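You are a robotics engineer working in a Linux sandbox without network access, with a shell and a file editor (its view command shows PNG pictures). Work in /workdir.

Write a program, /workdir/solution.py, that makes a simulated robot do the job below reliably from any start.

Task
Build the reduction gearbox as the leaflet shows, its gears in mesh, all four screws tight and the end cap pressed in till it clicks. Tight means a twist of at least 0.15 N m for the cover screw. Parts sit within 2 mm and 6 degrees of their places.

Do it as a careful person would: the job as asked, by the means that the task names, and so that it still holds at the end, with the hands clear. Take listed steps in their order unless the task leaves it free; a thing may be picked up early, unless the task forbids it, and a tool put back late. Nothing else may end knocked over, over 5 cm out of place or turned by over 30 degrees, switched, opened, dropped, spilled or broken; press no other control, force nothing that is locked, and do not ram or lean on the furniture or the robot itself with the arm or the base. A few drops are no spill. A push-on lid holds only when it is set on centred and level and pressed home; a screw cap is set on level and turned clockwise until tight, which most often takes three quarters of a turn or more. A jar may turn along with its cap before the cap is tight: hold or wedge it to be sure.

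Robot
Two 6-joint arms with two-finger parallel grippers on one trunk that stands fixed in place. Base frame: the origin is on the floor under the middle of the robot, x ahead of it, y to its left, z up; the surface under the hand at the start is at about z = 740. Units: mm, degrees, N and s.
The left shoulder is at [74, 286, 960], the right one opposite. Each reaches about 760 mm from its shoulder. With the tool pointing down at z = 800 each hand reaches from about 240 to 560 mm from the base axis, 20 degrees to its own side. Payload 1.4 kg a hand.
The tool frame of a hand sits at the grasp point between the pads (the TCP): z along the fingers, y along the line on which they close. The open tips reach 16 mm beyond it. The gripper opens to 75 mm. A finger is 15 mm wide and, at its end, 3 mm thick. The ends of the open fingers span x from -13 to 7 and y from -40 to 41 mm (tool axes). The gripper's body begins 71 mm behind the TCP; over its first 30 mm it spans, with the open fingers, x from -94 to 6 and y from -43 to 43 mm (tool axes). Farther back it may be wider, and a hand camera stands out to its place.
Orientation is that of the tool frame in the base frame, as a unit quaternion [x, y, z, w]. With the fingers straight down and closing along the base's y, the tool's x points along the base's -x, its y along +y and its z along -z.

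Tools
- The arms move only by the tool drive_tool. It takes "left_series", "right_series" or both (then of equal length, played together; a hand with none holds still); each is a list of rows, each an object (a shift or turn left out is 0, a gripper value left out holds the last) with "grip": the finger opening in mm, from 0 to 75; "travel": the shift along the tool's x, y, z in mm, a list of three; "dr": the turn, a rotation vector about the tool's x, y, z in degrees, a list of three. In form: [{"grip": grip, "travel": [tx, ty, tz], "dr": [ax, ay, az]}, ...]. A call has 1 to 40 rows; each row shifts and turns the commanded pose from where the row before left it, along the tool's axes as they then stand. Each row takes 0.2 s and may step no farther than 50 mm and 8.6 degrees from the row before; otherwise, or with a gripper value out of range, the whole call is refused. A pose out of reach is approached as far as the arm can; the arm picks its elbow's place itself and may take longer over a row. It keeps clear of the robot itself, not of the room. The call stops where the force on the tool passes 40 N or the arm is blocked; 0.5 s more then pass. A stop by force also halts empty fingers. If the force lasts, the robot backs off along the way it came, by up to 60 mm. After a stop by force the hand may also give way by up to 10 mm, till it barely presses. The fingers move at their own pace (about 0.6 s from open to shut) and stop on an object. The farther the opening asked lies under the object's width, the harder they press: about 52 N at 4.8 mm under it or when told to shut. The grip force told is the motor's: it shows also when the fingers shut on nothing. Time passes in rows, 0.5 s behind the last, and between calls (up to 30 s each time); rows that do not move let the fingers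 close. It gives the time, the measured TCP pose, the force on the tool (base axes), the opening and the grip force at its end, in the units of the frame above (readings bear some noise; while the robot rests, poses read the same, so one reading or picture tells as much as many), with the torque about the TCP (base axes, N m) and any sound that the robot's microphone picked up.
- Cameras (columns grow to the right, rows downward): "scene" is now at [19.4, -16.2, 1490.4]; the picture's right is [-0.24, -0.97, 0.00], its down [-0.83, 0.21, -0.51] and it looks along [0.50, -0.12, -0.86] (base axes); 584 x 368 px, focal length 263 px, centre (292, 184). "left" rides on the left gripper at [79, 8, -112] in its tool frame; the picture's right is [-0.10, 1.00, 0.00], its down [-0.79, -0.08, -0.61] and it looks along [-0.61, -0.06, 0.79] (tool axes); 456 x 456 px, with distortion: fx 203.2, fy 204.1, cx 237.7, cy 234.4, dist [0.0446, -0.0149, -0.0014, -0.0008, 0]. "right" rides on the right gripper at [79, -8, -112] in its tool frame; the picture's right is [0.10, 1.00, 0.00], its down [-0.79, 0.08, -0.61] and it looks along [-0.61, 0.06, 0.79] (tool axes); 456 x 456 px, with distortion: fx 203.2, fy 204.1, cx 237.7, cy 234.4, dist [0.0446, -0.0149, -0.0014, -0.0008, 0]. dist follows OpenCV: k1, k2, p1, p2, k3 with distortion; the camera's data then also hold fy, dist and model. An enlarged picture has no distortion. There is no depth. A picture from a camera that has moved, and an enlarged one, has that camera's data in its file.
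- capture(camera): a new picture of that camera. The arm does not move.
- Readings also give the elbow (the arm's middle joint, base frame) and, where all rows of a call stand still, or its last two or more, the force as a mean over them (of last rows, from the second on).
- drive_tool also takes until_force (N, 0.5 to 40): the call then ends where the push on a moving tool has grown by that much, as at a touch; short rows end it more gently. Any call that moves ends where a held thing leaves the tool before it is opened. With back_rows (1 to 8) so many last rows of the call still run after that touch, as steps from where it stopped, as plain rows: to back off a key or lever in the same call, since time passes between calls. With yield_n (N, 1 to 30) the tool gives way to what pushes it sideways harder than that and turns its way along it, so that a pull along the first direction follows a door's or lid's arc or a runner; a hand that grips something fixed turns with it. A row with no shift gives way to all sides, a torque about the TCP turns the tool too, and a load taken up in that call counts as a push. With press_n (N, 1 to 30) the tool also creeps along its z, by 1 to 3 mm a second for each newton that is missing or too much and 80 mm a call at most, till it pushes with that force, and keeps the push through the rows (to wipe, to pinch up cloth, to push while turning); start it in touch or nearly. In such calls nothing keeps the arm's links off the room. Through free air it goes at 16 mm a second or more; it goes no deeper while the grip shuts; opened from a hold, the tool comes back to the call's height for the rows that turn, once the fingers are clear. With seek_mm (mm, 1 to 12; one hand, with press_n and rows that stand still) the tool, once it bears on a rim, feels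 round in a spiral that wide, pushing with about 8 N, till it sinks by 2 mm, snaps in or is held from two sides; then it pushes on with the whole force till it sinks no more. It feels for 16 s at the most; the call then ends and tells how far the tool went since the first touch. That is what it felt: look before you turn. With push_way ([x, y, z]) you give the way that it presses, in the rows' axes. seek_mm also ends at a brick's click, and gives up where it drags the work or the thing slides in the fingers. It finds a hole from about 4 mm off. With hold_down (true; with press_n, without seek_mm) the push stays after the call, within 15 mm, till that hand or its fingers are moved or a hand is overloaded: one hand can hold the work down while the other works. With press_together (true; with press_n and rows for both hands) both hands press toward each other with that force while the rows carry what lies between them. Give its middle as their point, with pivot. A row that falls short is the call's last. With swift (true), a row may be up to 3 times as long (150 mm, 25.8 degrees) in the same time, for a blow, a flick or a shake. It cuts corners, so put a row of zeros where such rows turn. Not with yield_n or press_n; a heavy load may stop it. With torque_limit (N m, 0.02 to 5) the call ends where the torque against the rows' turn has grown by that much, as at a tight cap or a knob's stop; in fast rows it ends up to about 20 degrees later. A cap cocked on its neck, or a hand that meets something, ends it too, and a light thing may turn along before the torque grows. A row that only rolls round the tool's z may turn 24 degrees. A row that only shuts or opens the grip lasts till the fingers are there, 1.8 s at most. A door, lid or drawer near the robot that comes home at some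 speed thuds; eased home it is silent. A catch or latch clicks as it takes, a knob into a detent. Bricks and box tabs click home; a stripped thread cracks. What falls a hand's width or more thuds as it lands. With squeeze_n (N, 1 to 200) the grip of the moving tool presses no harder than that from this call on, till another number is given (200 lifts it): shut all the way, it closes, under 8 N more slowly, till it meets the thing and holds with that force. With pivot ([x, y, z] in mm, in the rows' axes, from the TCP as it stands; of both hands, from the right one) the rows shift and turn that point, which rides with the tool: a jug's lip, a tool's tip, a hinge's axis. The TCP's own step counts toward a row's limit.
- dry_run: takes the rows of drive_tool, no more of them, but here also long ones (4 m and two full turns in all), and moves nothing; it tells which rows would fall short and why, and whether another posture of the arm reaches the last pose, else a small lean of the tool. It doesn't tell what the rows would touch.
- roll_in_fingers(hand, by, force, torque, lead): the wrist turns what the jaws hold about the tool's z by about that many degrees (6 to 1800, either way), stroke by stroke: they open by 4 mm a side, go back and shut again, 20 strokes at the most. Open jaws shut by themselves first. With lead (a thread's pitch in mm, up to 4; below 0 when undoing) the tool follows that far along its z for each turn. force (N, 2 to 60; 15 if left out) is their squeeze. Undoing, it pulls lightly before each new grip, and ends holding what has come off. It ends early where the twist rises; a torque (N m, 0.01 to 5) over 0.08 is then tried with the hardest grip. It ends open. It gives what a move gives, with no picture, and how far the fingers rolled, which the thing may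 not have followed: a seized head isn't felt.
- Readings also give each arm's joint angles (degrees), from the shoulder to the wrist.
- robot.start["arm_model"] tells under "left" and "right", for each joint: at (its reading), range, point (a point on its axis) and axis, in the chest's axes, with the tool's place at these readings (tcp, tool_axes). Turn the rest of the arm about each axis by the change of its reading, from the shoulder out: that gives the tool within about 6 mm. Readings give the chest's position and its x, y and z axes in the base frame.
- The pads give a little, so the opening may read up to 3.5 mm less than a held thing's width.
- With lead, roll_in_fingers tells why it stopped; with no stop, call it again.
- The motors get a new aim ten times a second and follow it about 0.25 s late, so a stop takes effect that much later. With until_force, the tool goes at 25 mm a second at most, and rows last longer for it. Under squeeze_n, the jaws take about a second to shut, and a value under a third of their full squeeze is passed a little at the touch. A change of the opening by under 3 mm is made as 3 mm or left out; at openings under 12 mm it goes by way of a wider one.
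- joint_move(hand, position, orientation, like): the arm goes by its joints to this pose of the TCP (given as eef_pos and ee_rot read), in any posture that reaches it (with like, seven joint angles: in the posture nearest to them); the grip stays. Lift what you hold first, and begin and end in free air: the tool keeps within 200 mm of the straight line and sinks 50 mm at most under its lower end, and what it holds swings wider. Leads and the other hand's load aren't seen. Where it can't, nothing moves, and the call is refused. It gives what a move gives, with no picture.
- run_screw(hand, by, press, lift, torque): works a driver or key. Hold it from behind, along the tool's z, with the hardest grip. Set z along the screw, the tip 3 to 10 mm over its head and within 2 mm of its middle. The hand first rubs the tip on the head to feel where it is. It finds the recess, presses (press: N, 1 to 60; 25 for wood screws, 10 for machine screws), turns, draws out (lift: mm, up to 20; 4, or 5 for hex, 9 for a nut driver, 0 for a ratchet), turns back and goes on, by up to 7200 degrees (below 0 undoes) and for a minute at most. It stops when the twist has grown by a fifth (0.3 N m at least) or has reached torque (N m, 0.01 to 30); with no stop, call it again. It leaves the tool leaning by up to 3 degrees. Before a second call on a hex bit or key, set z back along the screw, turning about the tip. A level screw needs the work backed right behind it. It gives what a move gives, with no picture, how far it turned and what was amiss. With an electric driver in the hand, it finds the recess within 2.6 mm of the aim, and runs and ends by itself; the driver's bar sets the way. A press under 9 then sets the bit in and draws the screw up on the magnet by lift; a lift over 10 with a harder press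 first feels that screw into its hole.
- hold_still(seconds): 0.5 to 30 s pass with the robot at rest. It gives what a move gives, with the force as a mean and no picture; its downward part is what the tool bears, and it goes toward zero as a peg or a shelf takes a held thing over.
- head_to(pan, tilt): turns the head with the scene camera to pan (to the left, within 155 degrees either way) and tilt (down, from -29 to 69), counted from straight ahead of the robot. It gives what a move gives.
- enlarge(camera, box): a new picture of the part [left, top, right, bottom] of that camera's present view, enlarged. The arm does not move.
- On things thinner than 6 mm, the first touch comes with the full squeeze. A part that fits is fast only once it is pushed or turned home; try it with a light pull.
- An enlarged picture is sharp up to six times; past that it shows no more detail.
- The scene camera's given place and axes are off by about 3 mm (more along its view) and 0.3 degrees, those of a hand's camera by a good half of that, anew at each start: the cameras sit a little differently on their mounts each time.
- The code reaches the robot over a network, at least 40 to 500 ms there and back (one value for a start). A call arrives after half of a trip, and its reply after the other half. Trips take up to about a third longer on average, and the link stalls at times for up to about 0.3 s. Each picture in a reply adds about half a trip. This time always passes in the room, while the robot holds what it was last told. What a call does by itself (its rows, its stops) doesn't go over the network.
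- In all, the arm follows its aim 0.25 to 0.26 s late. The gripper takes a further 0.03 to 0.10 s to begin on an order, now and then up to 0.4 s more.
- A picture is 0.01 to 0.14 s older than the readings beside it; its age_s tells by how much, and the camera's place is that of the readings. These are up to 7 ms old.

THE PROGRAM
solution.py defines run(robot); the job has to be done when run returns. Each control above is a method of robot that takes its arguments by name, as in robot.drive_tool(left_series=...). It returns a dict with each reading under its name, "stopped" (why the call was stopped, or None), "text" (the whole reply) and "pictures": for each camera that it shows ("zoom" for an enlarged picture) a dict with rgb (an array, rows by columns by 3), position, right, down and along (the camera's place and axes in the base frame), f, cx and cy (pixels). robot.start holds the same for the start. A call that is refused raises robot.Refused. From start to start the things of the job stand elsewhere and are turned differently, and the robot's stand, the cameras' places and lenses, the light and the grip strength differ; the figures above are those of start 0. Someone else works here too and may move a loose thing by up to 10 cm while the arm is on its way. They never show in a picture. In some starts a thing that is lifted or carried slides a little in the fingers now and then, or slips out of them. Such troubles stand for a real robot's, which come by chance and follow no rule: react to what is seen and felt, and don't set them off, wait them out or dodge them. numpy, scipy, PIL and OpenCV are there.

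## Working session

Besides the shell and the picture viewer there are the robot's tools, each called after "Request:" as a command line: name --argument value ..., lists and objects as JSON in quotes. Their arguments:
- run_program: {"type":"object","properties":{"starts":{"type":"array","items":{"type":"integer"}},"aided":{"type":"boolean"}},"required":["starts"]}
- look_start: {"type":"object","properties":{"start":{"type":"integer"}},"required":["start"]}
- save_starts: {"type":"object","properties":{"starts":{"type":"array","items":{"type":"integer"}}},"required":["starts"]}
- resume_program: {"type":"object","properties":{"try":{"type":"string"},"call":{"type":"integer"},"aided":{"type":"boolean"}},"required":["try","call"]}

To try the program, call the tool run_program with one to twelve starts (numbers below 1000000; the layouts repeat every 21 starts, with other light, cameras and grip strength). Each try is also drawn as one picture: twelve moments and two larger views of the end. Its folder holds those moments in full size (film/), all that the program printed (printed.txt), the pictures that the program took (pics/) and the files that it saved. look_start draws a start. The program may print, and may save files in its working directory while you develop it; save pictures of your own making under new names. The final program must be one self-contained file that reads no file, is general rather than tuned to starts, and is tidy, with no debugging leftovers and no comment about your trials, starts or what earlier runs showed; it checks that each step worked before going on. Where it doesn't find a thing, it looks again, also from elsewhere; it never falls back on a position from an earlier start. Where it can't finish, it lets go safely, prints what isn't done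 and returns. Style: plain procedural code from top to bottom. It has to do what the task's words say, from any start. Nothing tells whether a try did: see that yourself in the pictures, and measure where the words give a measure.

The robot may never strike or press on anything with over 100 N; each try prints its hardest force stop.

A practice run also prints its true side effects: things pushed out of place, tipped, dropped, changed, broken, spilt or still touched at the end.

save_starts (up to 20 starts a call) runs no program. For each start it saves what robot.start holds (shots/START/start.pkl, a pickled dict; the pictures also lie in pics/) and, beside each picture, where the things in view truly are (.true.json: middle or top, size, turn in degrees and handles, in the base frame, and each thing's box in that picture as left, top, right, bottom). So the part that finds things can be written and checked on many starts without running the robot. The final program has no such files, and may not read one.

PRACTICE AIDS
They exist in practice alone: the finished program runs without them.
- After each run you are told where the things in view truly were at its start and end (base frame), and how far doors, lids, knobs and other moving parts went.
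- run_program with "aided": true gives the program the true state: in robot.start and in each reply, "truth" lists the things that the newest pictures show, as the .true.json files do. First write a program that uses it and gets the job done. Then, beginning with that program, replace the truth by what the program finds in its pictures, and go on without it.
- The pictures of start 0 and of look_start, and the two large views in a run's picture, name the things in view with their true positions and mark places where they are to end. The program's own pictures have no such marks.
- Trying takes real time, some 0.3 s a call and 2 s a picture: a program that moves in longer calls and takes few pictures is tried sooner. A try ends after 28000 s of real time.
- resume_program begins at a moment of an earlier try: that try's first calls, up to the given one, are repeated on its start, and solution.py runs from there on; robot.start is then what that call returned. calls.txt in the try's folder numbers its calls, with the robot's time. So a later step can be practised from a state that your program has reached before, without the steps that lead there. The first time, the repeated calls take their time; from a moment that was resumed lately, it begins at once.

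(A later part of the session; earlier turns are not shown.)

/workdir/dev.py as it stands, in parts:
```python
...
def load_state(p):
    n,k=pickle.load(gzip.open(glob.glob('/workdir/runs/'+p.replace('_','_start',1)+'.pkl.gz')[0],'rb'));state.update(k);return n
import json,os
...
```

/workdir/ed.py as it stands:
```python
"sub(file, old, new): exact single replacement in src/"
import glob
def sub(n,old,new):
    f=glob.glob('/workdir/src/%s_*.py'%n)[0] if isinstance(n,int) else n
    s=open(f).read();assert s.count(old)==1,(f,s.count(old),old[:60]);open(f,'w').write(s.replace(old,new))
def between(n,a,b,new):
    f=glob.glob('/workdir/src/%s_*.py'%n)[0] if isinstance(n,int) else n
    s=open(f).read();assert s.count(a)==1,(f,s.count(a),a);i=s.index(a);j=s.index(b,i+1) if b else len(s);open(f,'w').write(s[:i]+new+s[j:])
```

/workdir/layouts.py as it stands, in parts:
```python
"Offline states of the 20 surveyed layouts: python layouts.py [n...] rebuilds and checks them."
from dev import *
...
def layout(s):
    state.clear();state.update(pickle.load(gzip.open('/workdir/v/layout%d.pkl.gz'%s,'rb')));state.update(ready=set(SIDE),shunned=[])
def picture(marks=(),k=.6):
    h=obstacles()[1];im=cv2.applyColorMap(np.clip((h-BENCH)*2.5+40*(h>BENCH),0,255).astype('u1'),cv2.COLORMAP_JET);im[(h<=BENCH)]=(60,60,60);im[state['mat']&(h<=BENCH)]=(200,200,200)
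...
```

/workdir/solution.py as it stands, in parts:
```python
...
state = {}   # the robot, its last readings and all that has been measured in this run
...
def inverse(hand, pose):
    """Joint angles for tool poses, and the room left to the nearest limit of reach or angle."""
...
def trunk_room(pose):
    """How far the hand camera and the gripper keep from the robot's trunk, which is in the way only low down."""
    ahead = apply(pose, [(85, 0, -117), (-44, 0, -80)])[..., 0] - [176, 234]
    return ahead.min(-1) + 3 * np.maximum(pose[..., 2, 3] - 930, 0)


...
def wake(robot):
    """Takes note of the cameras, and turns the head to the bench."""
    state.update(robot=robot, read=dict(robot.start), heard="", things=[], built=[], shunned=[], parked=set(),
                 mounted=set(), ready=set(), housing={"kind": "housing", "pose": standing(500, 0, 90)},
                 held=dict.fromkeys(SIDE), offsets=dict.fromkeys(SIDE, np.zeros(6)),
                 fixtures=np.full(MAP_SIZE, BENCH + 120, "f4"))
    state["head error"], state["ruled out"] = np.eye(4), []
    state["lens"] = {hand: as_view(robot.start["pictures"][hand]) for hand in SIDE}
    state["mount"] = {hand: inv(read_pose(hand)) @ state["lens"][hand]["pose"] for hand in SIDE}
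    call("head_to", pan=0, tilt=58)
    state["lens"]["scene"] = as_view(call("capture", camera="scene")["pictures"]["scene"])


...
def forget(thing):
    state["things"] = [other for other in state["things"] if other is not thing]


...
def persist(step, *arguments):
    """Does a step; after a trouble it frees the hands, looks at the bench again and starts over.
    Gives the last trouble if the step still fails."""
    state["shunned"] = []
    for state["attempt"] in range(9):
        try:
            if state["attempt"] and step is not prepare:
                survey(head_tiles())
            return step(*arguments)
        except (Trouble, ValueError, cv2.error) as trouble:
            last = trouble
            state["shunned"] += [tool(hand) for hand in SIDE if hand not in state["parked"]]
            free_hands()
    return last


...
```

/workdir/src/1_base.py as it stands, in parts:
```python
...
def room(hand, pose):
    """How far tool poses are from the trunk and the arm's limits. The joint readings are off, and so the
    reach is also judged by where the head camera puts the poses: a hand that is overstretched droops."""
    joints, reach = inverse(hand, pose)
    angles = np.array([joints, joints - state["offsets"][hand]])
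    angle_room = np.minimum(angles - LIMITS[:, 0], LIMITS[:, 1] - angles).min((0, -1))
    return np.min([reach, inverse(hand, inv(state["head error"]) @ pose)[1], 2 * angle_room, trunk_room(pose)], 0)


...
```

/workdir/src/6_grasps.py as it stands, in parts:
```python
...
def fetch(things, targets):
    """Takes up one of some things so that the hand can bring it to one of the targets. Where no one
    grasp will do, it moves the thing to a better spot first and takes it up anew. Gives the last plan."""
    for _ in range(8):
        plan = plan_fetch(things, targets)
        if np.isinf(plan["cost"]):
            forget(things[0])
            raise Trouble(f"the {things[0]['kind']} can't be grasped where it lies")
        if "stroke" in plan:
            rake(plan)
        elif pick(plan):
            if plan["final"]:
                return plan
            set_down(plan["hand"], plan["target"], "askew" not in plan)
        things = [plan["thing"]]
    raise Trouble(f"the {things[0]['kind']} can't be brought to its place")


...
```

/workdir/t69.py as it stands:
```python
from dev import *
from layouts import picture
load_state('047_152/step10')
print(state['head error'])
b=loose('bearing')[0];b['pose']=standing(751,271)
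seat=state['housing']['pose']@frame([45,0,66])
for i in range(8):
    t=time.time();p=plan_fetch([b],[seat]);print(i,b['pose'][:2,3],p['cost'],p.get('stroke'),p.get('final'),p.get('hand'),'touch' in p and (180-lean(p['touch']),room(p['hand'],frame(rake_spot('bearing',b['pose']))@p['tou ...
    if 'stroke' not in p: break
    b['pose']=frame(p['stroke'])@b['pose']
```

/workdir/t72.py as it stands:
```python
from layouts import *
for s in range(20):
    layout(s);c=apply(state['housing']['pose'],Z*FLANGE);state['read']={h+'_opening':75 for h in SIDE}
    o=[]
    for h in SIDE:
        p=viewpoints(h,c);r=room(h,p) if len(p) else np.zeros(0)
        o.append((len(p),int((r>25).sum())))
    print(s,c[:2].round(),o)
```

```bash
cd /workdir && python - <<'EOF'
from ed import *
sub(1,'''    return np.min([reach, inverse(hand, inv(state["head error"]) @ pose)[1], 2 * angle_room, trunk_room(pose)], 0)''',
'''    reach = np.minimum(reach, inverse(hand, inv(state["head error"]) @ pose)[1]) + state["daring"]
    return np.min([reach, 2 * angle_room, trunk_room(pose)], 0)''')
sub(6,'''            forget(things[0])
            raise''','''            forget(things[0])
            state["daring"] += 3
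            raise''')
sub(7,'''    state["shunned"] = []
''','''    state.update(shunned=[], daring=0)
''')
sub(5,'things=[], built=[], shunned=[], parked=set(),','things=[], built=[], parked=set(), daring=0,')
s=open('dev.py').read().replace("state.update(k);return n","state.update(k);state.setdefault('daring',0);return n");open('dev.py','w').write(s)
s=open('layouts.py').read().replace("shunned=[])\ndef picture","shunned=[],daring=0);state['head error']=np.eye(4)\ndef picture");open('layouts.py','w').write(s)
EOF
python t69.py | tail -3; python t72.py | head -30; python build.py tests/log.py && python -c "import ast;ast.parse(open('solution.py').read())" && rm -rf src_bak9 && cp -r src src_bak9
```

```text
0 [751. 271.] 9.234567901234568 [ 0. 60.  0.] None left (np.float64(50.0), np.float64(8.462249487823783)) 0.5s
1 [751. 331.] 9.234567901234568 [-42.43  42.43   0.  ] None left (np.float64(50.0), np.float64(7.110842306376981)) 0.4s
2 [708.57 373.43] 2.837719369964814 None True left False 0.2s
0 [468. -63.] [(24, 20), (47, 38)]
1 [507.  82.] [(36, 30), (16, 16)]
2 [499.   4.] [(28, 24), (26, 21)]
3 [464. -74.] [(21, 20), (47, 40)]
4 [ 503. -191.] [(6, 4), (49, 43)]
5 [682. -65.] [(0, 0), (6, 4)]
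6 [ 528. -198.] [(4, 1), (39, 33)]
7 [ 486. -152.] [(8, 6), (51, 43)]
8 [442.  28.] [(47, 38), (34, 30)]
9 [545. -88.] [(8, 6), (28, 24)]
10 [492. -13.] [(26, 21), (30, 26)]
11 [ 475. -192.] [(6, 6), (58, 47)]
12 [ 431. -288.] [(1, 1), (59, 55)]
13 [578. -44.] [(8, 6), (16, 16)]
14 [379.  93.] [(58, 50), (32, 24)]
15 [ 491. -133.] [(16, 7), (47, 40)]
16 [592.  43.] [(16, 16), (7, 6)]
17 [ 524. -184.] [(6, 4), (42, 34)]
18 [359. -50.] [(42, 32), (54, 47)]
19 [ 537. -139.] [(6, 6), (34, 30)]
```

Request:
run_program --starts '[168,169,170,171,172,173,174,175,176,177,178,179]'

```text
start 168: the program ran to its end; ended at 1690 s after 823 calls; force stops 0; side effects: none; picture: runs/052_start168/film.png
truly, at the start (base frame, mm): gearbox housing middle [469.0, -63.0, 769.0], turned 88.0 degrees; sealed bearing middle [578.0, -189.0, 744.0], turned 119.0 degrees; sealed bearing middle [444.0, 195.0, 744.0], turned 5.0 degrees; sealed bearing middle [559.0, 20.0, 744.0], turned 156.0 degrees; sealed bearing middle [667.0, 161.0, 744.0], turned 147.0 degrees; sealed bearing middle [376.0, -101.0, 744.0], turned -180.0 degrees; sealed bearing middle [343.0, 103.0, 744.0], turned -141.0 degrees; output shaft middle [454.0, 106.0, 780.0], turned 137.0 degrees; cluster gear shaft middle [637.0, -114.0, 768.0], turned 160.0 degrees; input pinion shaft middle [340.0, 192.0, 780.0], turned -163.0 degrees; gearbox cover middle [607.0, -382.0, 749.0], turned 105.0 degrees; end cap middle [376.0, -244.0, 746.0], turned -134.0 degrees; cover screw middle [461.0, -305.0, 745.0], turned 116.0 degrees; cover screw middle [493.0, -376.0, 745.0], turned 0.0 degrees; cover screw middle [377.0, -423.0, 745.0], turned 1.0 degrees; cover screw middle [591.0, -543.0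, 745.0], turned -170.0 degrees
truly, at the end (base frame, mm): gearbox housing middle [434.0, -46.0, 769.0], turned 87.0 degrees; sealed bearing middle [432.0, -91.0, 800.0], turned -27.0 degrees; sealed bearing middle [432.0, -91.0, 751.0], turned 140.0 degrees; sealed bearing middle [437.0, -1.0, 800.0], turned -138.0 degrees; sealed bearing middle [435.0, -46.0, 751.0], turned 170.0 degrees; output shaft middle [437.0, -1.0, 788.0], turned 105.0 degrees; cluster gear shaft middle [435.0, -46.0, 776.0], turned -178.0 degrees; input pinion shaft middle [432.0, -91.0, 788.0], turned 164.0 degrees; gearbox cover middle [434.0, -46.0, 799.0], turned -93.0 degrees; end cap middle [434.0, -46.0, 810.0], turned -107.0 degrees; cover screw middle [465.0, -128.0, 794.0], turned -88.0 degrees; cover screw middle [395.0, -124.0, 794.0], turned 82.0 degrees; cover screw middle [404.0, 36.0, 794.0], turned -135.0 degrees; cover screw middle [474.0, 32.0, 794.0], turned 90.0 degrees; red hex key middle [490.0, -490.0, 796.0], turned -90.0 degrees

start 169: the program ran to its end; ended at 1955 s after 865 calls; force stops 0; side effects: none; picture: runs/052_start169/film.png
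truly, at the start (base frame, mm): gearbox housing middle [508.0, 82.0, 769.0], turned -174.0 degrees; sealed bearing middle [603.0, 249.0, 744.0], turned 80.0 degrees; sealed bearing middle [422.0, 367.0, 744.0], turned -84.0 degrees; sealed bearing middle [516.0, 473.0, 744.0], turned 164.0 degrees; sealed bearing middle [386.0, 456.0, 744.0], turned -108.0 degrees; sealed bearing middle [358.0, 30.0, 744.0], turned 119.0 degrees; sealed bearing middle [717.0, 406.0, 744.0], turned 84.0 degrees; output shaft middle [509.0, 219.0, 780.0], turned -52.0 degrees; cluster gear shaft middle [393.0, 277.0, 768.0], turned -42.0 degrees; input pinion shaft middle [545.0, 445.0, 783.0], turned -141.0 degrees; gearbox cover middle [571.0, -267.0, 749.0], turned 102.0 degrees; end cap middle [539.0, -51.0, 746.0], turned 22.0 degrees; cover screw middle [318.0, -56.0, 745.0], turned 84.0 degrees; cover screw middle [350.0, -178.0, 756.0], turned -90.0 degrees; cover screw middle [350.0, -222.0, 756.0], turned -90.0 degrees; cover screw middle [292.0, -214.0, 745.0], turned -104.0 degrees
truly, at the end (base frame, mm): gearbox housing middle [421.0, 98.0, 769.0], turned 157.0 degrees; sealed bearing middle [421.0, 98.0, 751.0], turned -17.0 degrees; sealed bearing middle [462.0, 80.0, 751.0], turned -121.0 degrees; sealed bearing middle [421.0, 98.0, 800.0], turned 127.0 degrees; sealed bearing middle [380.0, 116.0, 800.0], turned -158.0 degrees; sealed bearing middle [380.0, 115.0, 751.0], turned 170.0 degrees; sealed bearing middle [462.0, 80.0, 800.0], turned 46.0 degrees; output shaft middle [380.0, 115.0, 788.0], turned -89.0 degrees; cluster gear shaft middle [421.0, 98.0, 776.0], turned -52.0 degrees; input pinion shaft middle [462.0, 80.0, 788.0], turned -178.0 degrees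; gearbox cover middle [421.0, 98.0, 799.0], turned 157.0 degrees; end cap middle [421.0, 98.0, 810.0], turned 44.0 degrees; cover screw middle [334.0, 97.0, 794.0], turned -145.0 degrees; cover screw middle [362.0, 161.0, 794.0], turned -80.0 degrees

start 170: the program ran to its end; ended at 1279 s after 723 calls; force stops 0; side effects: none; picture: runs/052_start170/film.png
truly, at the start (base frame, mm): gearbox housing middle [499.0, 4.0, 769.0], turned -90.0 degrees; sealed bearing middle [356.0, -37.0, 744.0], turned -177.0 degrees; sealed bearing middle [471.0, 348.0, 744.0], turned 59.0 degrees; sealed bearing middle [603.0, 122.0, 744.0], turned -168.0 degrees; sealed bearing middle [413.0, 320.0, 744.0], turned 167.0 degrees; sealed bearing middle [456.0, 142.0, 744.0], turned -127.0 degrees; sealed bearing middle [388.0, 78.0, 744.0], turned 67.0 degrees; output shaft middle [394.0, 400.0, 780.0], turned 21.0 degrees; cluster gear shaft middle [612.0, -16.0, 768.0], turned -22.0 degrees; input pinion shaft middle [427.0, 246.0, 780.0], turned 84.0 degrees; gearbox cover middle [719.0, -311.0, 749.0], turned -176.0 degrees; end cap middle [470.0, -126.0, 746.0], turned -100.0 degrees; cover screw middle [556.0, -136.0, 745.0], turned -12.0 degrees; cover screw middle [400.0, -228.0, 756.0], turned -90.0 degrees; cover screw middle [400.0, -272.0, 756.0], turned -90.0 degrees; cover screw middle [330.0, -384.0, 745.0], turned -168.0 degrees
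truly, at the end (base frame, mm): gearbox housing middle [499.0, 4.0, 769.0], turned -90.0 degrees; sealed bearing middle [499.0, 49.0, 751.0], turned -162.0 degrees; sealed bearing middle [499.0, 49.0, 800.0], turned 27.0 degrees; sealed bearing middle [499.0, -41.0, 800.0], turned -166.0 degrees; sealed bearing middle [500.0, 4.0, 800.0], turned 139.0 degrees; sealed bearing middle [499.0, 4.0, 751.0], turned -141.0 degrees; sealed bearing middle [499.0, -41.0, 751.0], turned 52.0 degrees; output shaft middle [499.0, 49.0, 788.0], turned -42.0 degrees; cluster gear shaft middle [500.0, 4.0, 776.0], turned -23.0 degrees; input pinion shaft middle [499.0, -41.0, 788.0], turned 66.0 degrees; gearbox cover middle [499.0, 4.0, 799.0], turned -90.0 degrees; end cap middle [499.0, 4.0, 810.0], turned -144.0 degrees; cover screw middle [534.0, -76.0, 794.0], turned -128.0 degrees; cover screw middle [464.0, -76.0, 794.0], turned -92.0 degrees; cover screw middle [535.0, 84.0, 794.0], turned -67.0 degrees

start 171: the program ran to its end; ended at 1223 s after 724 calls; force stops 0; side effects: none; picture: runs/052_start171/film.png
truly, at the start (base frame, mm): gearbox housing middle [465.0, -74.0, 769.0], turned -94.0 degrees; sealed bearing middle [370.0, -38.0, 744.0], turned -49.0 degrees; sealed bearing middle [420.0, 315.0, 744.0], turned 73.0 degrees; sealed bearing middle [645.0, 58.0, 744.0], turned -135.0 degrees; sealed bearing middle [623.0, 133.0, 744.0], turned -173.0 degrees; sealed bearing middle [601.0, -25.0, 744.0], turned 70.0 degrees; sealed bearing middle [423.0, 124.0, 744.0], turned -90.0 degrees; output shaft middle [334.0, 142.0, 780.0], turned -138.0 degrees; cluster gear shaft middle [457.0, 236.0, 768.0], turned 45.0 degrees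; input pinion shaft middle [365.0, 312.0, 780.0], turned 8.0 degrees; gearbox cover middle [580.0, -307.0, 749.0], turned 110.0 degrees; end cap middle [339.0, -229.0, 746.0], turned -67.0 degrees; cover screw middle [361.0, -111.0, 745.0], turned -76.0 degrees; cover screw middle [304.0, -156.0, 745.0], turned 133.0 degrees; cover screw middle [467.0, -344.0, 745.0], turned -147.0 degrees; cover screw middle [382.0, -514.0, 745.0], turned -2.0 degrees
truly, at the end (base frame, mm): gearbox housing middle [465.0, -74.0, 769.0], turned -94.0 degrees; sealed bearing middle [461.0, -119.0, 751.0], turned 22.0 degrees; sealed bearing middle [467.0, -29.0, 800.0], turned 33.0 degrees; sealed bearing middle [465.0, -74.0, 800.0], turned -178.0 degrees; sealed bearing middle [468.0, -29.0, 751.0], turned 123.0 degrees; sealed bearing middle [461.0, -118.0, 800.0], turned 49.0 degrees; sealed bearing middle [465.0, -74.0, 751.0], turned -79.0 degrees; output shaft middle [468.0, -29.0, 788.0], turned -143.0 degrees; cluster gear shaft middle [465.0, -74.0, 776.0], turned 26.0 degrees; input pinion shaft middle [461.0, -119.0, 788.0], turned -40.0 degrees; gearbox cover middle [464.0, -73.0, 799.0], turned -94.0 degrees; end cap middle [464.0, -73.0, 810.0], turned -100.0 degrees; cover screw middle [493.0, -156.0, 794.0], turned -123.0 degrees; cover screw middle [424.0, -151.0, 794.0], turned 113.0 degrees; cover screw middle [505.0, 3.0, 794.0], turned 102.0 degrees; red hex key middle [440.0, -440.0, 796.0], turned -90.0 degrees

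start 172: the program ran to its end; ended at 1697 s after 924 calls; force stops 0; side effects: none; picture: runs/052_start172/film.png
truly, at the start (base frame, mm): gearbox housing middle [503.0, -191.0, 769.0], turned 61.0 degrees; sealed bearing middle [422.0, -50.0, 744.0], turned -154.0 degrees; sealed bearing middle [445.0, 302.0, 744.0], turned -17.0 degrees; sealed bearing middle [477.0, -2.0, 744.0], turned -77.0 degrees; sealed bearing middle [284.0, -109.0, 744.0], turned 106.0 degrees; sealed bearing middle [363.0, -17.0, 744.0], turned -48.0 degrees; sealed bearing middle [287.0, 157.0, 744.0], turned 0.0 degrees; output shaft middle [504.0, 208.0, 780.0], turned 140.0 degrees; cluster gear shaft middle [381.0, 205.0, 768.0], turned 63.0 degrees; input pinion shaft middle [400.0, 124.0, 780.0], turned 121.0 degrees; gearbox cover middle [571.0, -392.0, 749.0], turned -3.0 degrees; end cap middle [539.0, -1.0, 746.0], turned -127.0 degrees; cover screw middle [387.0, -106.0, 745.0], turned 0.0 degrees; cover screw middle [347.0, -187.0, 745.0], turned 73.0 degrees; cover screw middle [323.0, -379.0, 745.0], turned -79.0 degrees; cover screw middle [444.0, -380.0, 745.0], turned -71.0 degrees
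truly, at the end (base frame, mm): gearbox housing middle [415.0, -146.0, 769.0], turned 15.0 degrees; sealed bearing middle [372.0, -157.0, 751.0], turned 159.0 degrees; sealed bearing middle [459.0, -135.0, 800.0], turned -64.0 degrees; sealed bearing middle [372.0, -157.0, 800.0], turned -80.0 degrees; sealed bearing middle [459.0, -135.0, 751.0], turned -81.0 degrees; sealed bearing middle [415.0, -146.0, 800.0], turned -31.0 degrees; output shaft middle [372.0, -157.0, 788.0], turned 97.0 degrees; cluster gear shaft middle [415.0, -146.0, 776.0], turned 16.0 degrees; input pinion shaft middle [458.0, -135.0, 788.0], turned 90.0 degrees; gearbox cover middle [415.0, -146.0, 799.0], turned 15.0 degrees; end cap middle [415.0, -146.0, 810.0], turned -128.0 degrees; red hex key middle [440.0, -440.0, 796.0], turned -90.0 degrees

start 173: the program ran to its end; ended at 1824 s after 1038 calls; force stops 0; side effects: none; picture: runs/052_start173/film.png
truly, at the start (base frame, mm): gearbox housing middle [682.0, -65.0, 769.0], turned -43.0 degrees; sealed bearing middle [499.0, 51.0, 744.0], turned -63.0 degrees; sealed bearing middle [412.0, 68.0, 744.0], turned 170.0 degrees; sealed bearing middle [563.0, 217.0, 744.0], turned -121.0 degrees; sealed bearing middle [619.0, 341.0, 744.0], turned 72.0 degrees; sealed bearing middle [783.0, 262.0, 744.0], turned -81.0 degrees; sealed bearing middle [445.0, 220.0, 744.0], turned -6.0 degrees; output shaft middle [763.0, 90.0, 780.0], turned 96.0 degrees; cluster gear shaft middle [517.0, 75.0, 768.0], turned -122.0 degrees; input pinion shaft middle [508.0, 284.0, 780.0], turned -166.0 degrees; gearbox cover middle [688.0, -358.0, 749.0], turned -80.0 degrees; end cap middle [532.0, -14.0, 746.0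], turned -160.0 degrees; cover screw middle [550.0, -165.0, 745.0], turned -17.0 degrees; cover screw middle [534.0, -281.0, 746.0], turned 27.0 degrees; cover screw middle [473.0, -315.0, 746.0], turned 44.0 degrees; cover screw middle [474.0, -365.0, 745.0], turned -112.0 degrees
truly, at the end (base frame, mm): gearbox housing middle [486.0, -6.0, 769.0], turned -86.0 degrees; sealed bearing middle [486.0, -5.0, 800.0], turned -80.0 degrees; sealed bearing middle [489.0, -50.0, 800.0], turned 161.0 degrees; sealed bearing middle [486.0, -5.0, 751.0], turned -118.0 degrees; sealed bearing middle [483.0, 39.0, 800.0], turned -123.0 degrees; sealed bearing middle [489.0, -50.0, 751.0], turned -34.0 degrees; output shaft middle [489.0, -50.0, 788.0], turned 86.0 degrees; cluster gear shaft middle [486.0, -5.0, 776.0], turned -124.0 degrees; input pinion shaft middle [483.0, 39.0, 788.0], turned 165.0 degrees; gearbox cover middle [486.0, -6.0, 799.0], turned 94.0 degrees; end cap middle [486.0, -6.0, 810.0], turned -161.0 degrees; cover screw middle [526.0, -83.0, 794.0], turned -116.0 degrees; cover screw middle [446.0, 72.0, 794.0], turned 123.0 degrees

start 174: the program ran to its end; ended at 1455 s after 803 calls; force stops 0; side effects: none; picture: runs/052_start174/film.png
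truly, at the start (base frame, mm): gearbox housing middle [528.0, -198.0, 769.0], turned 24.0 degrees; sealed bearing middle [508.0, 418.0, 744.0], turned -126.0 degrees; sealed bearing middle [614.0, 7.0, 744.0], turned -153.0 degrees; sealed bearing middle [413.0, 193.0, 744.0], turned 17.0 degrees; sealed bearing middle [383.0, -41.0, 744.0], turned 47.0 degrees; sealed bearing middle [454.0, 247.0, 744.0], turned -177.0 degrees; sealed bearing middle [325.0, -46.0, 744.0], turned -71.0 degrees; output shaft middle [359.0, 302.0, 780.0], turned 89.0 degrees; cluster gear shaft middle [530.0, 14.0, 768.0], turned 47.0 degrees; input pinion shaft middle [350.0, 138.0, 780.0], turned 48.0 degrees; gearbox cover middle [605.0, -433.0, 749.0], turned -59.0 degrees; end cap middle [340.0, -130.0, 746.0], turned 3.0 degrees; cover screw middle [404.0, 29.0, 745.0], turned 129.0 degrees; cover screw middle [350.0, -278.0, 756.0], turned -90.0 degrees; cover screw middle [350.0, -322.0, 756.0], turned -90.0 degrees; cover screw middle [410.0, -307.0, 745.0], turned -41.0 degrees
truly, at the end (base frame, mm): gearbox housing middle [458.0, -120.0, 769.0], turned 55.0 degrees; sealed bearing middle [484.0, -84.0, 800.0], turned 167.0 degrees; sealed bearing middle [431.0, -157.0, 800.0], turned -179.0 degrees; sealed bearing middle [483.0, -84.0, 751.0], turned -45.0 degrees; sealed bearing middle [431.0, -157.0, 751.0], turned 58.0 degrees; sealed bearing middle [458.0, -120.0, 800.0], turned 148.0 degrees; sealed bearing middle [458.0, -120.0, 751.0], turned -61.0 degrees; output shaft middle [484.0, -84.0, 788.0], turned 33.0 degrees; cluster gear shaft middle [458.0, -120.0, 776.0], turned 42.0 degrees; input pinion shaft middle [431.0, -157.0, 788.0], turned 3.0 degrees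; gearbox cover middle [458.0, -120.0, 799.0], turned 55.0 degrees; end cap middle [458.0, -120.0, 810.0], turned -137.0 degrees; cover screw middle [475.0, -35.0, 794.0], turned 130.0 degrees; cover screw middle [383.0, -165.0, 794.0], turned -91.0 degrees; cover screw middle [532.0, -75.0, 794.0], turned -90.0 degrees; cover screw middle [440.0, -206.0, 794.0], turned -105.0 degrees

start 175: the program ran to its end; ended at 1491 s after 864 calls; force stops 0; side effects: none; picture: runs/052_start175/film.png
truly, at the start (base frame, mm): gearbox housing middle [486.0, -152.0, 769.0], turned -103.0 degrees; sealed bearing middle [370.0, -7.0, 744.0], turned -110.0 degrees; sealed bearing middle [502.0, 108.0, 744.0], turned 61.0 degrees; sealed bearing middle [312.0, 62.0, 744.0], turned -163.0 degrees; sealed bearing middle [332.0, -83.0, 744.0], turned 28.0 degrees; sealed bearing middle [312.0, 237.0, 744.0], turned 97.0 degrees; sealed bearing middle [452.0, 269.0, 744.0], turned 116.0 degrees; output shaft middle [405.0, 86.0, 780.0], turned -178.0 degrees; cluster gear shaft middle [352.0, -96.0, 768.0], turned -64.0 degrees; input pinion shaft middle [584.0, 204.0, 780.0], turned -177.0 degrees; gearbox cover middle [554.0, -372.0, 749.0], turned 102.0 degrees; end cap middle [654.0, -175.0, 746.0], turned 133.0 degrees; cover screw middle [443.0, -300.0, 745.0], turned -74.0 degrees; cover screw middle [427.0, -343.0, 745.0], turned 79.0 degrees; cover screw middle [460.0, -419.0, 745.0], turned -43.0 degrees; cover screw middle [506.0, -535.0, 745.0], turned -97.0 degrees
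truly, at the end (base frame, mm): gearbox housing middle [466.0, -68.0, 769.0], turned -76.0 degrees; sealed bearing middle [477.0, -111.0, 751.0], turned -142.0 degrees; sealed bearing middle [466.0, -68.0, 751.0], turned 29.0 degrees; sealed bearing middle [455.0, -24.0, 751.0], turned -165.0 degrees; sealed bearing middle [477.0, -111.0, 800.0], turned 11.0 degrees; sealed bearing middle [455.0, -24.0, 800.0], turned 60.0 degrees; sealed bearing middle [466.0, -68.0, 800.0], turned 67.0 degrees; output shaft middle [477.0, -111.0, 788.0], turned 165.0 degrees; cluster gear shaft middle [466.0, -68.0, 776.0], turned -59.0 degrees; gearbox cover middle [466.0, -67.0, 799.0], turned -76.0 degrees; end cap middle [466.0, -67.0, 810.0], turned 132.0 degrees; cover screw middle [520.0, -136.0, 794.0], turned -132.0 degrees; cover screw middle [452.0, -154.0, 794.0], turned 151.0 degrees; cover screw middle [480.0, 19.0, 794.0], turned 118.0 degrees; cover screw middle [412.0, 1.0, 794.0], turned 114.0 degrees; red hex key middle [440.0, -490.0, 796.0], turned -90.0 degrees

start 176: the program ran to its end; ended at 2184 s after 1008 calls; force stops 1, the hardest at 40 N; side effects: none; picture: runs/052_start176/film.png
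truly, at the start (base frame, mm): gearbox housing middle [443.0, 28.0, 769.0], turned -39.0 degrees; sealed bearing middle [538.0, 268.0, 744.0], turned 106.0 degrees; sealed bearing middle [609.0, 38.0, 744.0], turned 50.0 degrees; sealed bearing middle [445.0, 190.0, 744.0], turned 0.0 degrees; sealed bearing middle [497.0, 220.0, 744.0], turned 102.0 degrees; sealed bearing middle [394.0, 218.0, 744.0], turned -80.0 degrees; sealed bearing middle [664.0, 408.0, 744.0], turned 107.0 degrees; output shaft middle [452.0, 312.0, 780.0], turned -165.0 degrees; cluster gear shaft middle [703.0, 283.0, 768.0], turned -173.0 degrees; input pinion shaft middle [502.0, 197.0, 757.0], turned -90.0 degrees; gearbox cover middle [578.0, -262.0, 749.0], turned 95.0 degrees; end cap middle [524.0, -121.0, 746.0], turned 67.0 degrees; cover screw middle [451.0, -112.0, 745.0], turned -30.0 degrees; cover screw middle [400.0, -228.0, 756.0], turned -90.0 degrees; cover screw middle [332.0, -273.0, 745.0], turned 138.0 degrees; cover screw middle [501.0, -408.0, 745.0], turned 115.0 degrees
truly, at the end (base frame, mm): gearbox housing middle [453.0, 17.0, 769.0], turned -38.0 degrees; sealed bearing middle [418.0, 45.0, 751.0], turned 62.0 degrees; sealed bearing middle [489.0, -12.0, 800.0], turned 41.0 degrees; sealed bearing middle [489.0, -12.0, 751.0], turned -46.0 degrees; sealed bearing middle [453.0, 17.0, 800.0], turned 74.0 degrees; sealed bearing middle [453.0, 17.0, 751.0], turned -106.0 degrees; sealed bearing middle [418.0, 45.0, 800.0], turned 56.0 degrees; output shaft middle [418.0, 45.0, 788.0], turned 162.0 degrees; cluster gear shaft middle [453.0, 17.0, 776.0], turned 152.0 degrees; input pinion shaft middle [489.0, -12.0, 788.0], turned 99.0 degrees; gearbox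 cover middle [453.0, 17.0, 799.0], turned -39.0 degrees; end cap middle [453.0, 17.0, 810.0], turned 89.0 degrees; cover screw middle [538.0, -6.0, 794.0], turned -127.0 degrees; cover screw middle [494.0, -60.0, 794.0], turned -92.0 degrees

start 177: the program ran to its end; ended at 1561 s after 847 calls; force stops 0; side effects: none; picture: runs/052_start177/film.png
truly, at the start (base frame, mm): gearbox housing middle [545.0, -88.0, 769.0], turned 89.0 degrees; sealed bearing middle [382.0, -73.0, 744.0], turned 122.0 degrees; sealed bearing middle [642.0, -282.0, 744.0], turned -124.0 degrees; sealed bearing middle [528.0, 218.0, 744.0], turned 93.0 degrees; sealed bearing middle [442.0, 181.0, 744.0], turned -95.0 degrees; sealed bearing middle [641.0, 328.0, 744.0], turned 106.0 degrees; sealed bearing middle [494.0, 75.0, 744.0], turned -123.0 degrees; output shaft middle [387.0, 248.0, 780.0], turned 136.0 degrees; cluster gear shaft middle [666.0, -93.0, 768.0], turned -178.0 degrees; input pinion shaft middle [432.0, 18.0, 780.0], turned -31.0 degrees; gearbox cover middle [663.0, -434.0, 749.0], turned -122.0 degrees; end cap middle [368.0, -154.0, 746.0], turned 103.0 degrees; cover screw middle [457.0, -49.0, 745.0], turned -147.0 degrees; cover screw middle [459.0, -173.0, 745.0], turned -120.0 degrees; cover screw middle [496.0, -273.0, 745.0], turned -73.0 degrees; cover screw middle [504.0, -317.0, 745.0], turned 120.0 degrees
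truly, at the end (base frame, mm): gearbox housing middle [450.0, -18.0, 769.0], turned 104.0 degrees; sealed bearing middle [460.0, -62.0, 751.0], turned 122.0 degrees; sealed bearing middle [449.0, -18.0, 800.0], turned -96.0 degrees; sealed bearing middle [449.0, -18.0, 751.0], turned -83.0 degrees; sealed bearing middle [439.0, 26.0, 800.0], turned 81.0 degrees; sealed bearing middle [460.0, -62.0, 800.0], turned -112.0 degrees; output shaft middle [439.0, 26.0, 788.0], turned 131.0 degrees; input pinion shaft middle [460.0, -62.0, 788.0], turned -38.0 degrees; gearbox cover middle [449.0, -19.0, 799.0], turned -76.0 degrees; end cap middle [449.0, -19.0, 810.0], turned 102.0 degrees; cover screw middle [465.0, 68.0, 794.0], turned 176.0 degrees; cover screw middle [435.0, -104.0, 794.0], turned -113.0 degrees; cover screw middle [503.0, -88.0, 794.0], turned -117.0 degrees; cover screw middle [397.0, 51.0, 794.0], turned -169.0 degrees

start 178: the program ran to its end; ended at 1413 s after 823 calls; force stops 0; side effects: none; picture: runs/052_start178/film.png
truly, at the start (base frame, mm): gearbox housing middle [493.0, -13.0, 769.0], turned -40.0 degrees; sealed bearing middle [512.0, 472.0, 744.0], turned 97.0 degrees; sealed bearing middle [348.0, 51.0, 744.0], turned -25.0 degrees; sealed bearing middle [367.0, 326.0, 744.0], turned 83.0 degrees; sealed bearing middle [475.0, 182.0, 744.0], turned -70.0 degrees; sealed bearing middle [477.0, 124.0, 744.0], turned 76.0 degrees; sealed bearing middle [354.0, 392.0, 744.0], turned 162.0 degrees; output shaft middle [485.0, 277.0, 780.0], turned 8.0 degrees; cluster gear shaft middle [375.0, 191.0, 768.0], turned -155.0 degrees; input pinion shaft middle [716.0, 322.0, 780.0], turned -148.0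 degrees; gearbox cover middle [601.0, -273.0, 749.0], turned -84.0 degrees; end cap middle [640.0, 22.0, 746.0], turned -164.0 degrees; cover screw middle [635.0, -145.0, 745.0], turned -67.0 degrees; cover screw middle [400.0, -228.0, 756.0], turned -90.0 degrees; cover screw middle [436.0, -390.0, 745.0], turned 164.0 degrees; red hex key middle [490.0, -340.0, 796.0], turned -90.0 degrees
truly, at the end (base frame, mm): gearbox housing middle [459.0, -19.0, 769.0], turned -69.0 degrees; sealed bearing middle [443.0, 23.0, 800.0], turned 44.0 degrees; sealed bearing middle [475.0, -61.0, 751.0], turned 26.0 degrees; sealed bearing middle [475.0, -61.0, 800.0], turned 43.0 degrees; sealed bearing middle [443.0, 23.0, 751.0], turned -109.0 degrees; sealed bearing middle [459.0, -19.0, 751.0], turned 105.0 degrees; sealed bearing middle [459.0, -19.0, 800.0], turned 103.0 degrees; output shaft middle [443.0, 23.0, 788.0], turned -29.0 degrees; cluster gear shaft middle [459.0, -19.0, 776.0], turned 163.0 degrees; input pinion shaft middle [475.0, -61.0, 788.0], turned 170.0 degrees; gearbox cover middle [459.0, -19.0, 799.0], turned 111.0 degrees; end cap middle [459.0, -19.0, 810.0], turned -175.0 degrees; cover screw middle [455.0, -106.0, 794.0], turned -109.0 degrees

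start 179: the program ran to its end; ended at 1948 s after 1066 calls; force stops 0; side effects: none; picture: runs/052_start179/film.png
truly, at the start (base frame, mm): gearbox housing middle [475.0, -192.0, 769.0], turned 89.0 degrees; sealed bearing middle [296.0, -232.0, 744.0], turned 137.0 degrees; sealed bearing middle [611.0, -115.0, 744.0], turned -21.0 degrees; sealed bearing middle [316.0, 114.0, 744.0], turned 126.0 degrees; sealed bearing middle [346.0, -220.0, 744.0], turned -175.0 degrees; sealed bearing middle [625.0, -55.0, 744.0], turned -90.0 degrees; sealed bearing middle [386.0, -19.0, 744.0], turned 56.0 degrees; output shaft middle [503.0, 28.0, 779.0], turned 114.0 degrees; cluster gear shaft middle [356.0, -101.0, 768.0], turned 36.0 degrees; input pinion shaft middle [518.0, 234.0, 780.0], turned 88.0 degrees; gearbox cover middle [571.0, -444.0, 749.0], turned 79.0 degrees; end cap middle [582.0, -279.0, 746.0], turned -119.0 degrees; cover screw middle [612.0, -173.0, 745.0], turned 111.0 degrees; cover screw middle [350.0, -378.0, 756.0], turned -90.0 degrees; cover screw middle [379.0, -277.0, 745.0], turned 75.0 degrees; cover screw middle [291.0, -408.0, 745.0], turned 169.0 degrees
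truly, at the end (base frame, mm): gearbox housing middle [394.0, -83.0, 769.0], turned 73.0 degrees; sealed bearing middle [393.0, -83.0, 751.0], turned -163.0 degrees; sealed bearing middle [380.0, -126.0, 800.0], turned -4.0 degrees; sealed bearing middle [407.0, -40.0, 751.0], turned 67.0 degrees; sealed bearing middle [380.0, -125.0, 751.0], turned -85.0 degrees; sealed bearing middle [393.0, -83.0, 800.0], turned -73.0 degrees; sealed bearing middle [407.0, -40.0, 800.0], turned 69.0 degrees; output shaft middle [407.0, -39.0, 788.0], turned -162.0 degrees; cluster gear shaft middle [393.0, -83.0, 776.0], turned -6.0 degrees; input pinion shaft middle [381.0, -125.0, 788.0], turned 42.0 degrees; gearbox cover middle [393.0, -83.0, 799.0], turned -107.0 degrees; end cap middle [393.0, -83.0, 810.0], turned -91.0 degrees; cover screw middle [383.0, 4.0, 794.0], turned -100.0 degrees; cover screw middle [404.0, -169.0, 794.0], turned -92.0 degrees; red hex key middle [440.0, -490.0, 796.0], turned -90.0 degrees
```

```bash
cd /workdir; for s in $(seq 168 179); do echo "== $s"; cat runs/052_start$s/printed.txt; grep -E "TROUBLE|END|SHORT|Traceback|STOP.*(force|left)|HEARD.*(thud|crack)" runs/052_start$s/log.txt | cut -c1-170; done; ls runs/052_start172
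```

```text
== 168
[162 348s] TROUBLE the output isn't where it was < ['locate', 'pick', 'fetch', 'install', 'f', 'persist']
[679 1378s] STOP stopped in row 8 (left hand): the torque grew by the amount asked; the commanded pose is n
[683 1384s] STOP stopped in row 4 (left hand): the torque grew by the amount asked; the commanded pose is n
[823 1690s] END built 15 troubles 1
== 169
[262 519s] TROUBLE the cover isn't seen over the housing < ['require', 'sight', 'align', 'insert', 'install', 'f']
[380 768s] TROUBLE the bearing isn't home < ['require', 'install', 'f', 'persist', 'run', 'run']
[401 822s] TROUBLE the bearing isn't home < ['require', 'install', 'f', 'persist', 'run', 'run']
[422 879s] TROUBLE the bearing isn't home < ['require', 'install', 'f', 'persist', 'run', 'run']
[443 934s] TROUBLE the bearing isn't home < ['require', 'install', 'f', 'persist', 'run', 'run']
[477 1018s] TROUBLE the bearing isn't where it was < ['locate', 'rake', 'fetch', 'install', 'f', 'persist']
[591 1289s] STOP stopped in row 11 (left hand): the torque grew by the amount asked; the commanded pose is 
[594 1295s] STOP stopped in row 3 (left hand): the torque grew by the amount asked; the commanded pose is n
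[658 1443s] STOP stopped in row 11 (left hand): the torque grew by the amount asked; the commanded pose is 
[661 1450s] STOP stopped in row 4 (left hand): the torque grew by the amount asked; the commanded pose is n
[741 1646s] STOP stopped in row 11 (left hand): the torque grew by the amount asked; the commanded pose is 
[745 1654s] STOP stopped in row 4 (left hand): the torque grew by the amount asked; the commanded pose is n
[821 1843s] STOP stopped in row 11 (left hand): the torque grew by the amount asked; the commanded pose is 
[824 1849s] STOP stopped in row 6 (left hand): the torque grew by the amount asked; the commanded pose is n
[865 1955s] END built 15 troubles 6
== 170
[596 1000s] STOP stopped in row 9 (left hand): the torque grew by the amount asked; the commanded pose is n
[599 1006s] STOP stopped in row 8 (left hand): the torque grew by the amount asked; the commanded pose is n
[674 1171s] STOP stopped in row 5 (left hand): the torque grew by the amount asked; the commanded pose is n
[678 1177s] STOP stopped in row 9 (left hand): the torque grew by the amount asked; the commanded pose is n
[723 1279s] END built 15 troubles 0
== 171
[565 928s] STOP stopped in row 2 (left hand): the held thing left the tool; the commanded pose is now the 
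[590 966s] STOP stopped in row 8 (left hand): the held thing left the tool; the commanded pose is now the 
[595 972s] STOP stopped in row 4 (left hand): the torque grew by the amount asked; the commanded pose is n
[599 976s] STOP stopped in row 7 (left hand): the torque grew by the amount asked; the commanded pose is n
[724 1223s] END built 15 troubles 0
== 172
[127 245s] TROUBLE the bearing isn't where it was < ['locate', 'pick', 'fetch', 'install', 'f', 'persist']
[402 641s] TROUBLE the bearing isn't home < ['require', 'install', 'f', 'persist', 'run', 'run']
[423 687s] TROUBLE the bearing isn't home < ['require', 'install', 'f', 'persist', 'run', 'run']
[444 733s] TROUBLE the bearing isn't home < ['require', 'install', 'f', 'persist', 'run', 'run']
[465 779s] TROUBLE the bearing isn't home < ['require', 'install', 'f', 'persist', 'run', 'run']
[924 1697s] END built 15 troubles 5
== 173
[530 860s] TROUBLE the bearing isn't where it was < ['locate', 'rake', 'fetch', 'install', 'f', 'persist']
[550 902s] TROUBLE the bearing isn't where it was < ['locate', 'rake', 'fetch', 'install', 'f', 'persist']
[899 1532s] STOP stopped in row 8 (left hand): the torque grew by the amount asked; the commanded pose is n
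[902 1537s] STOP stopped in row 5 (left hand): the torque grew by the amount asked; the commanded pose is n
[986 1716s] STOP stopped in row 8 (left hand): the torque grew by the amount asked; the commanded pose is n
[991 1723s] STOP stopped in row 9 (left hand): the torque grew by the amount asked; the commanded pose is n
[1038 1824s] END built 15 troubles 2
== 174
[160 277s] TROUBLE the output isn't where it was < ['locate', 'pick', 'fetch', 'install', 'f', 'persist']
[803 1455s] END built 15 troubles 1
== 175
[367 563s] STOP stopped in row 8 (left hand): the held thing left the tool; the commanded pose is now the 
[367 563s]    SHORT [  27. -142.   12.] at [433. 113. 850.] 13
[367 563s] TROUBLE stopped in row 8 (left hand): the held thing left the tool; the commanded pose is now the measured one < ['require', 'move', 'travel', 'insert', 'insta
[692 1155s] STOP stopped in row 8 (left hand): the torque grew by the amount asked; the commanded pose is n
[696 1161s] STOP stopped in row 8 (left hand): the torque grew by the amount asked; the commanded pose is n
[720 1204s] TROUBLE the fingers have missed the screw < ['pick', 'fetch', 'install', 'f', 'persist', 'run']
[731 1227s] TROUBLE the screw isn't seen in its seat < ['inspect', 'search_gearbox', 'install', 'f', 'persist', 'run']
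[864 1491s] END built 15 troubles 3
== 176
[194 352s] TROUBLE the part doesn't sit in the fingers as it should < ['look_in_hand', 'insert', 'install', 'f', 'persist', 'run']
[197 360s] TROUBLE the part doesn't sit in the fingers as it should < ['look_in_hand', 'set_down', 'put_away', 'free_hands', 'persist', 'run']
[252 482s]    SHORT [-20.  10. -12.] at [497.  -2. 839.] 1
[254 487s] STOP stopped in row 2 (left hand): the force on the tool passed its limit at 40 N (the readings
[254 487s] TROUBLE stopped in row 2 (left hand): the force on the tool passed its limit at 40 N (the readings are from after the stop); the commanded pose is now the meas
[278 550s] TROUBLE the part doesn't sit in the fingers as it should < ['look_in_hand', 'insert', 'install', 'f', 'persist', 'run']
[281 558s] TROUBLE the part doesn't sit in the fingers as it should < ['look_in_hand', 'set_down', 'put_away', 'free_hands', 'persist', 'run']
[306 664s] TROUBLE the part doesn't sit in the fingers as it should < ['look_in_hand', 'insert', 'install', 'f', 'persist', 'run']
[333 757s] TROUBLE the part doesn't sit in the fingers as it should < ['look_in_hand', 'insert', 'install', 'f', 'persist', 'run']
[336 766s] TROUBLE the part doesn't sit in the fingers as it should < ['look_in_hand', 'set_down', 'put_away', 'free_hands', 'persist', 'run']
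[398 908s] STOP stopped in row 4 (right hand): the held thing left the tool; the commanded pose is now the
[398 908s]    SHORT [-128.  281.   -1.] at [ 570. -258.  866.] 12
[398 908s] TROUBLE stopped in row 4 (right hand): the held thing left the tool; the commanded pose is now the measured one < ['require', 'move', 'travel', 'insert', 'inst
[834 1794s] STOP stopped in row 11 (left hand): the torque grew by the amount asked; the commanded pose is 
[838 1801s] STOP stopped in row 5 (left hand): the torque grew by the amount asked; the commanded pose is n
[842 1805s] TROUBLE the screw isn't home < ['require', 'install', 'f', 'persist', 'run', 'run']
[849 1814s] TROUBLE the screw can't be grasped where it lies < ['fetch', 'install', 'f', 'persist', 'run', 'run']
[867 1870s] STOP stopped in row 4 (left hand): the torque grew by the amount asked; the commanded pose is n
[871 1876s] STOP stopped in row 5 (left hand): the torque grew by the amount asked; the commanded pose is n
[1008 2184s] END built 15 troubles 11
== 177
[132 257s] STOP stopped in row 8 (left hand): the held thing left the tool; the commanded pose is now the 
[132 257s]    SHORT [ -5. -27.  -2.] at [459.  13. 829.] 9
[132 257s] TROUBLE stopped in row 8 (left hand): the held thing left the tool; the commanded pose is now the measured one < ['require', 'move', 'travel', 'insert', 'insta
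[172 318s] TROUBLE the bearing isn't where it was < ['locate', 'pick', 'fetch', 'install', 'f', 'persist']
[714 1298s] STOP stopped in row 8 (left hand): the torque grew by the amount asked; the commanded pose is n
[717 1302s] STOP stopped in row 3 (left hand): the torque grew by the amount asked; the commanded pose is n
[847 1561s] END built 15 troubles 2
== 178
[670 1122s] STOP stopped in row 5 (left hand): the torque grew by the amount asked; the commanded pose is n
[674 1128s] STOP stopped in row 9 (left hand): the torque grew by the amount asked; the commanded pose is n
[823 1413s] END built 15 troubles 0
== 179
[426 667s] TROUBLE the bearing isn't seen in its seat < ['inspect', 'install', 'f', 'persist', 'run', 'run']
[450 719s] TROUBLE the bearing isn't home < ['require', 'install', 'f', 'persist', 'run', 'run']
[471 766s] TROUBLE the bearing isn't home < ['require', 'install', 'f', 'persist', 'run', 'run']
[636 1067s] TROUBLE the gearbox isn't seen where it was < ['require', 'look_at_gearbox', 'sight', 'align', 'insert', 'install']
[658 1116s] TROUBLE the screw isn't where it was < ['locate', 'pick', 'fetch', 'install', 'f', 'persist']
[669 1139s] TROUBLE the screw isn't seen in its seat < ['inspect', 'search_gearbox', 'install', 'f', 'persist', 'run']
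[879 1557s] TROUBLE the screw isn't where it was < ['locate', 'pick', 'fetch', 'install', 'f', 'persist']
[890 1580s] TROUBLE the screw isn't seen in its seat < ['inspect', 'search_gearbox', 'install', 'f', 'persist', 'run']
[901 1607s] TROUBLE the screw isn't where it was < ['locate', 'pick', 'fetch', 'install', 'f', 'persist']
[912 1629s] TROUBLE the screw isn't seen in its seat < ['inspect', 'search_gearbox', 'install', 'f', 'persist', 'run']
[923 1655s] TROUBLE the screw isn't where it was < ['locate', 'pick', 'fetch', 'install', 'f', 'persist']
[1019 1848s] STOP stopped in row 6 (left hand): the torque grew by the amount asked; the commanded pose is n
[1023 1853s] STOP stopped in row 5 (left hand): the torque grew by the amount asked; the commanded pose is n
[1066 1948s] END built 15 troubles 11
calls.txt
film
film.png
fits.pkl
log.txt
looks.pkl
pics
printed.txt
solution.py
step0.pkl.gz
step1.pkl.gz
step10.pkl.gz
step11.pkl.gz
step12.pkl.gz
step13.pkl.gz
step14.pkl.gz
step15.pkl.gz
step2.pkl.gz
step3.pkl.gz
step4.pkl.gz
step5.pkl.gz
step6.pkl.gz
step7.pkl.gz
step8.pkl.gz
step9.pkl.gz
```

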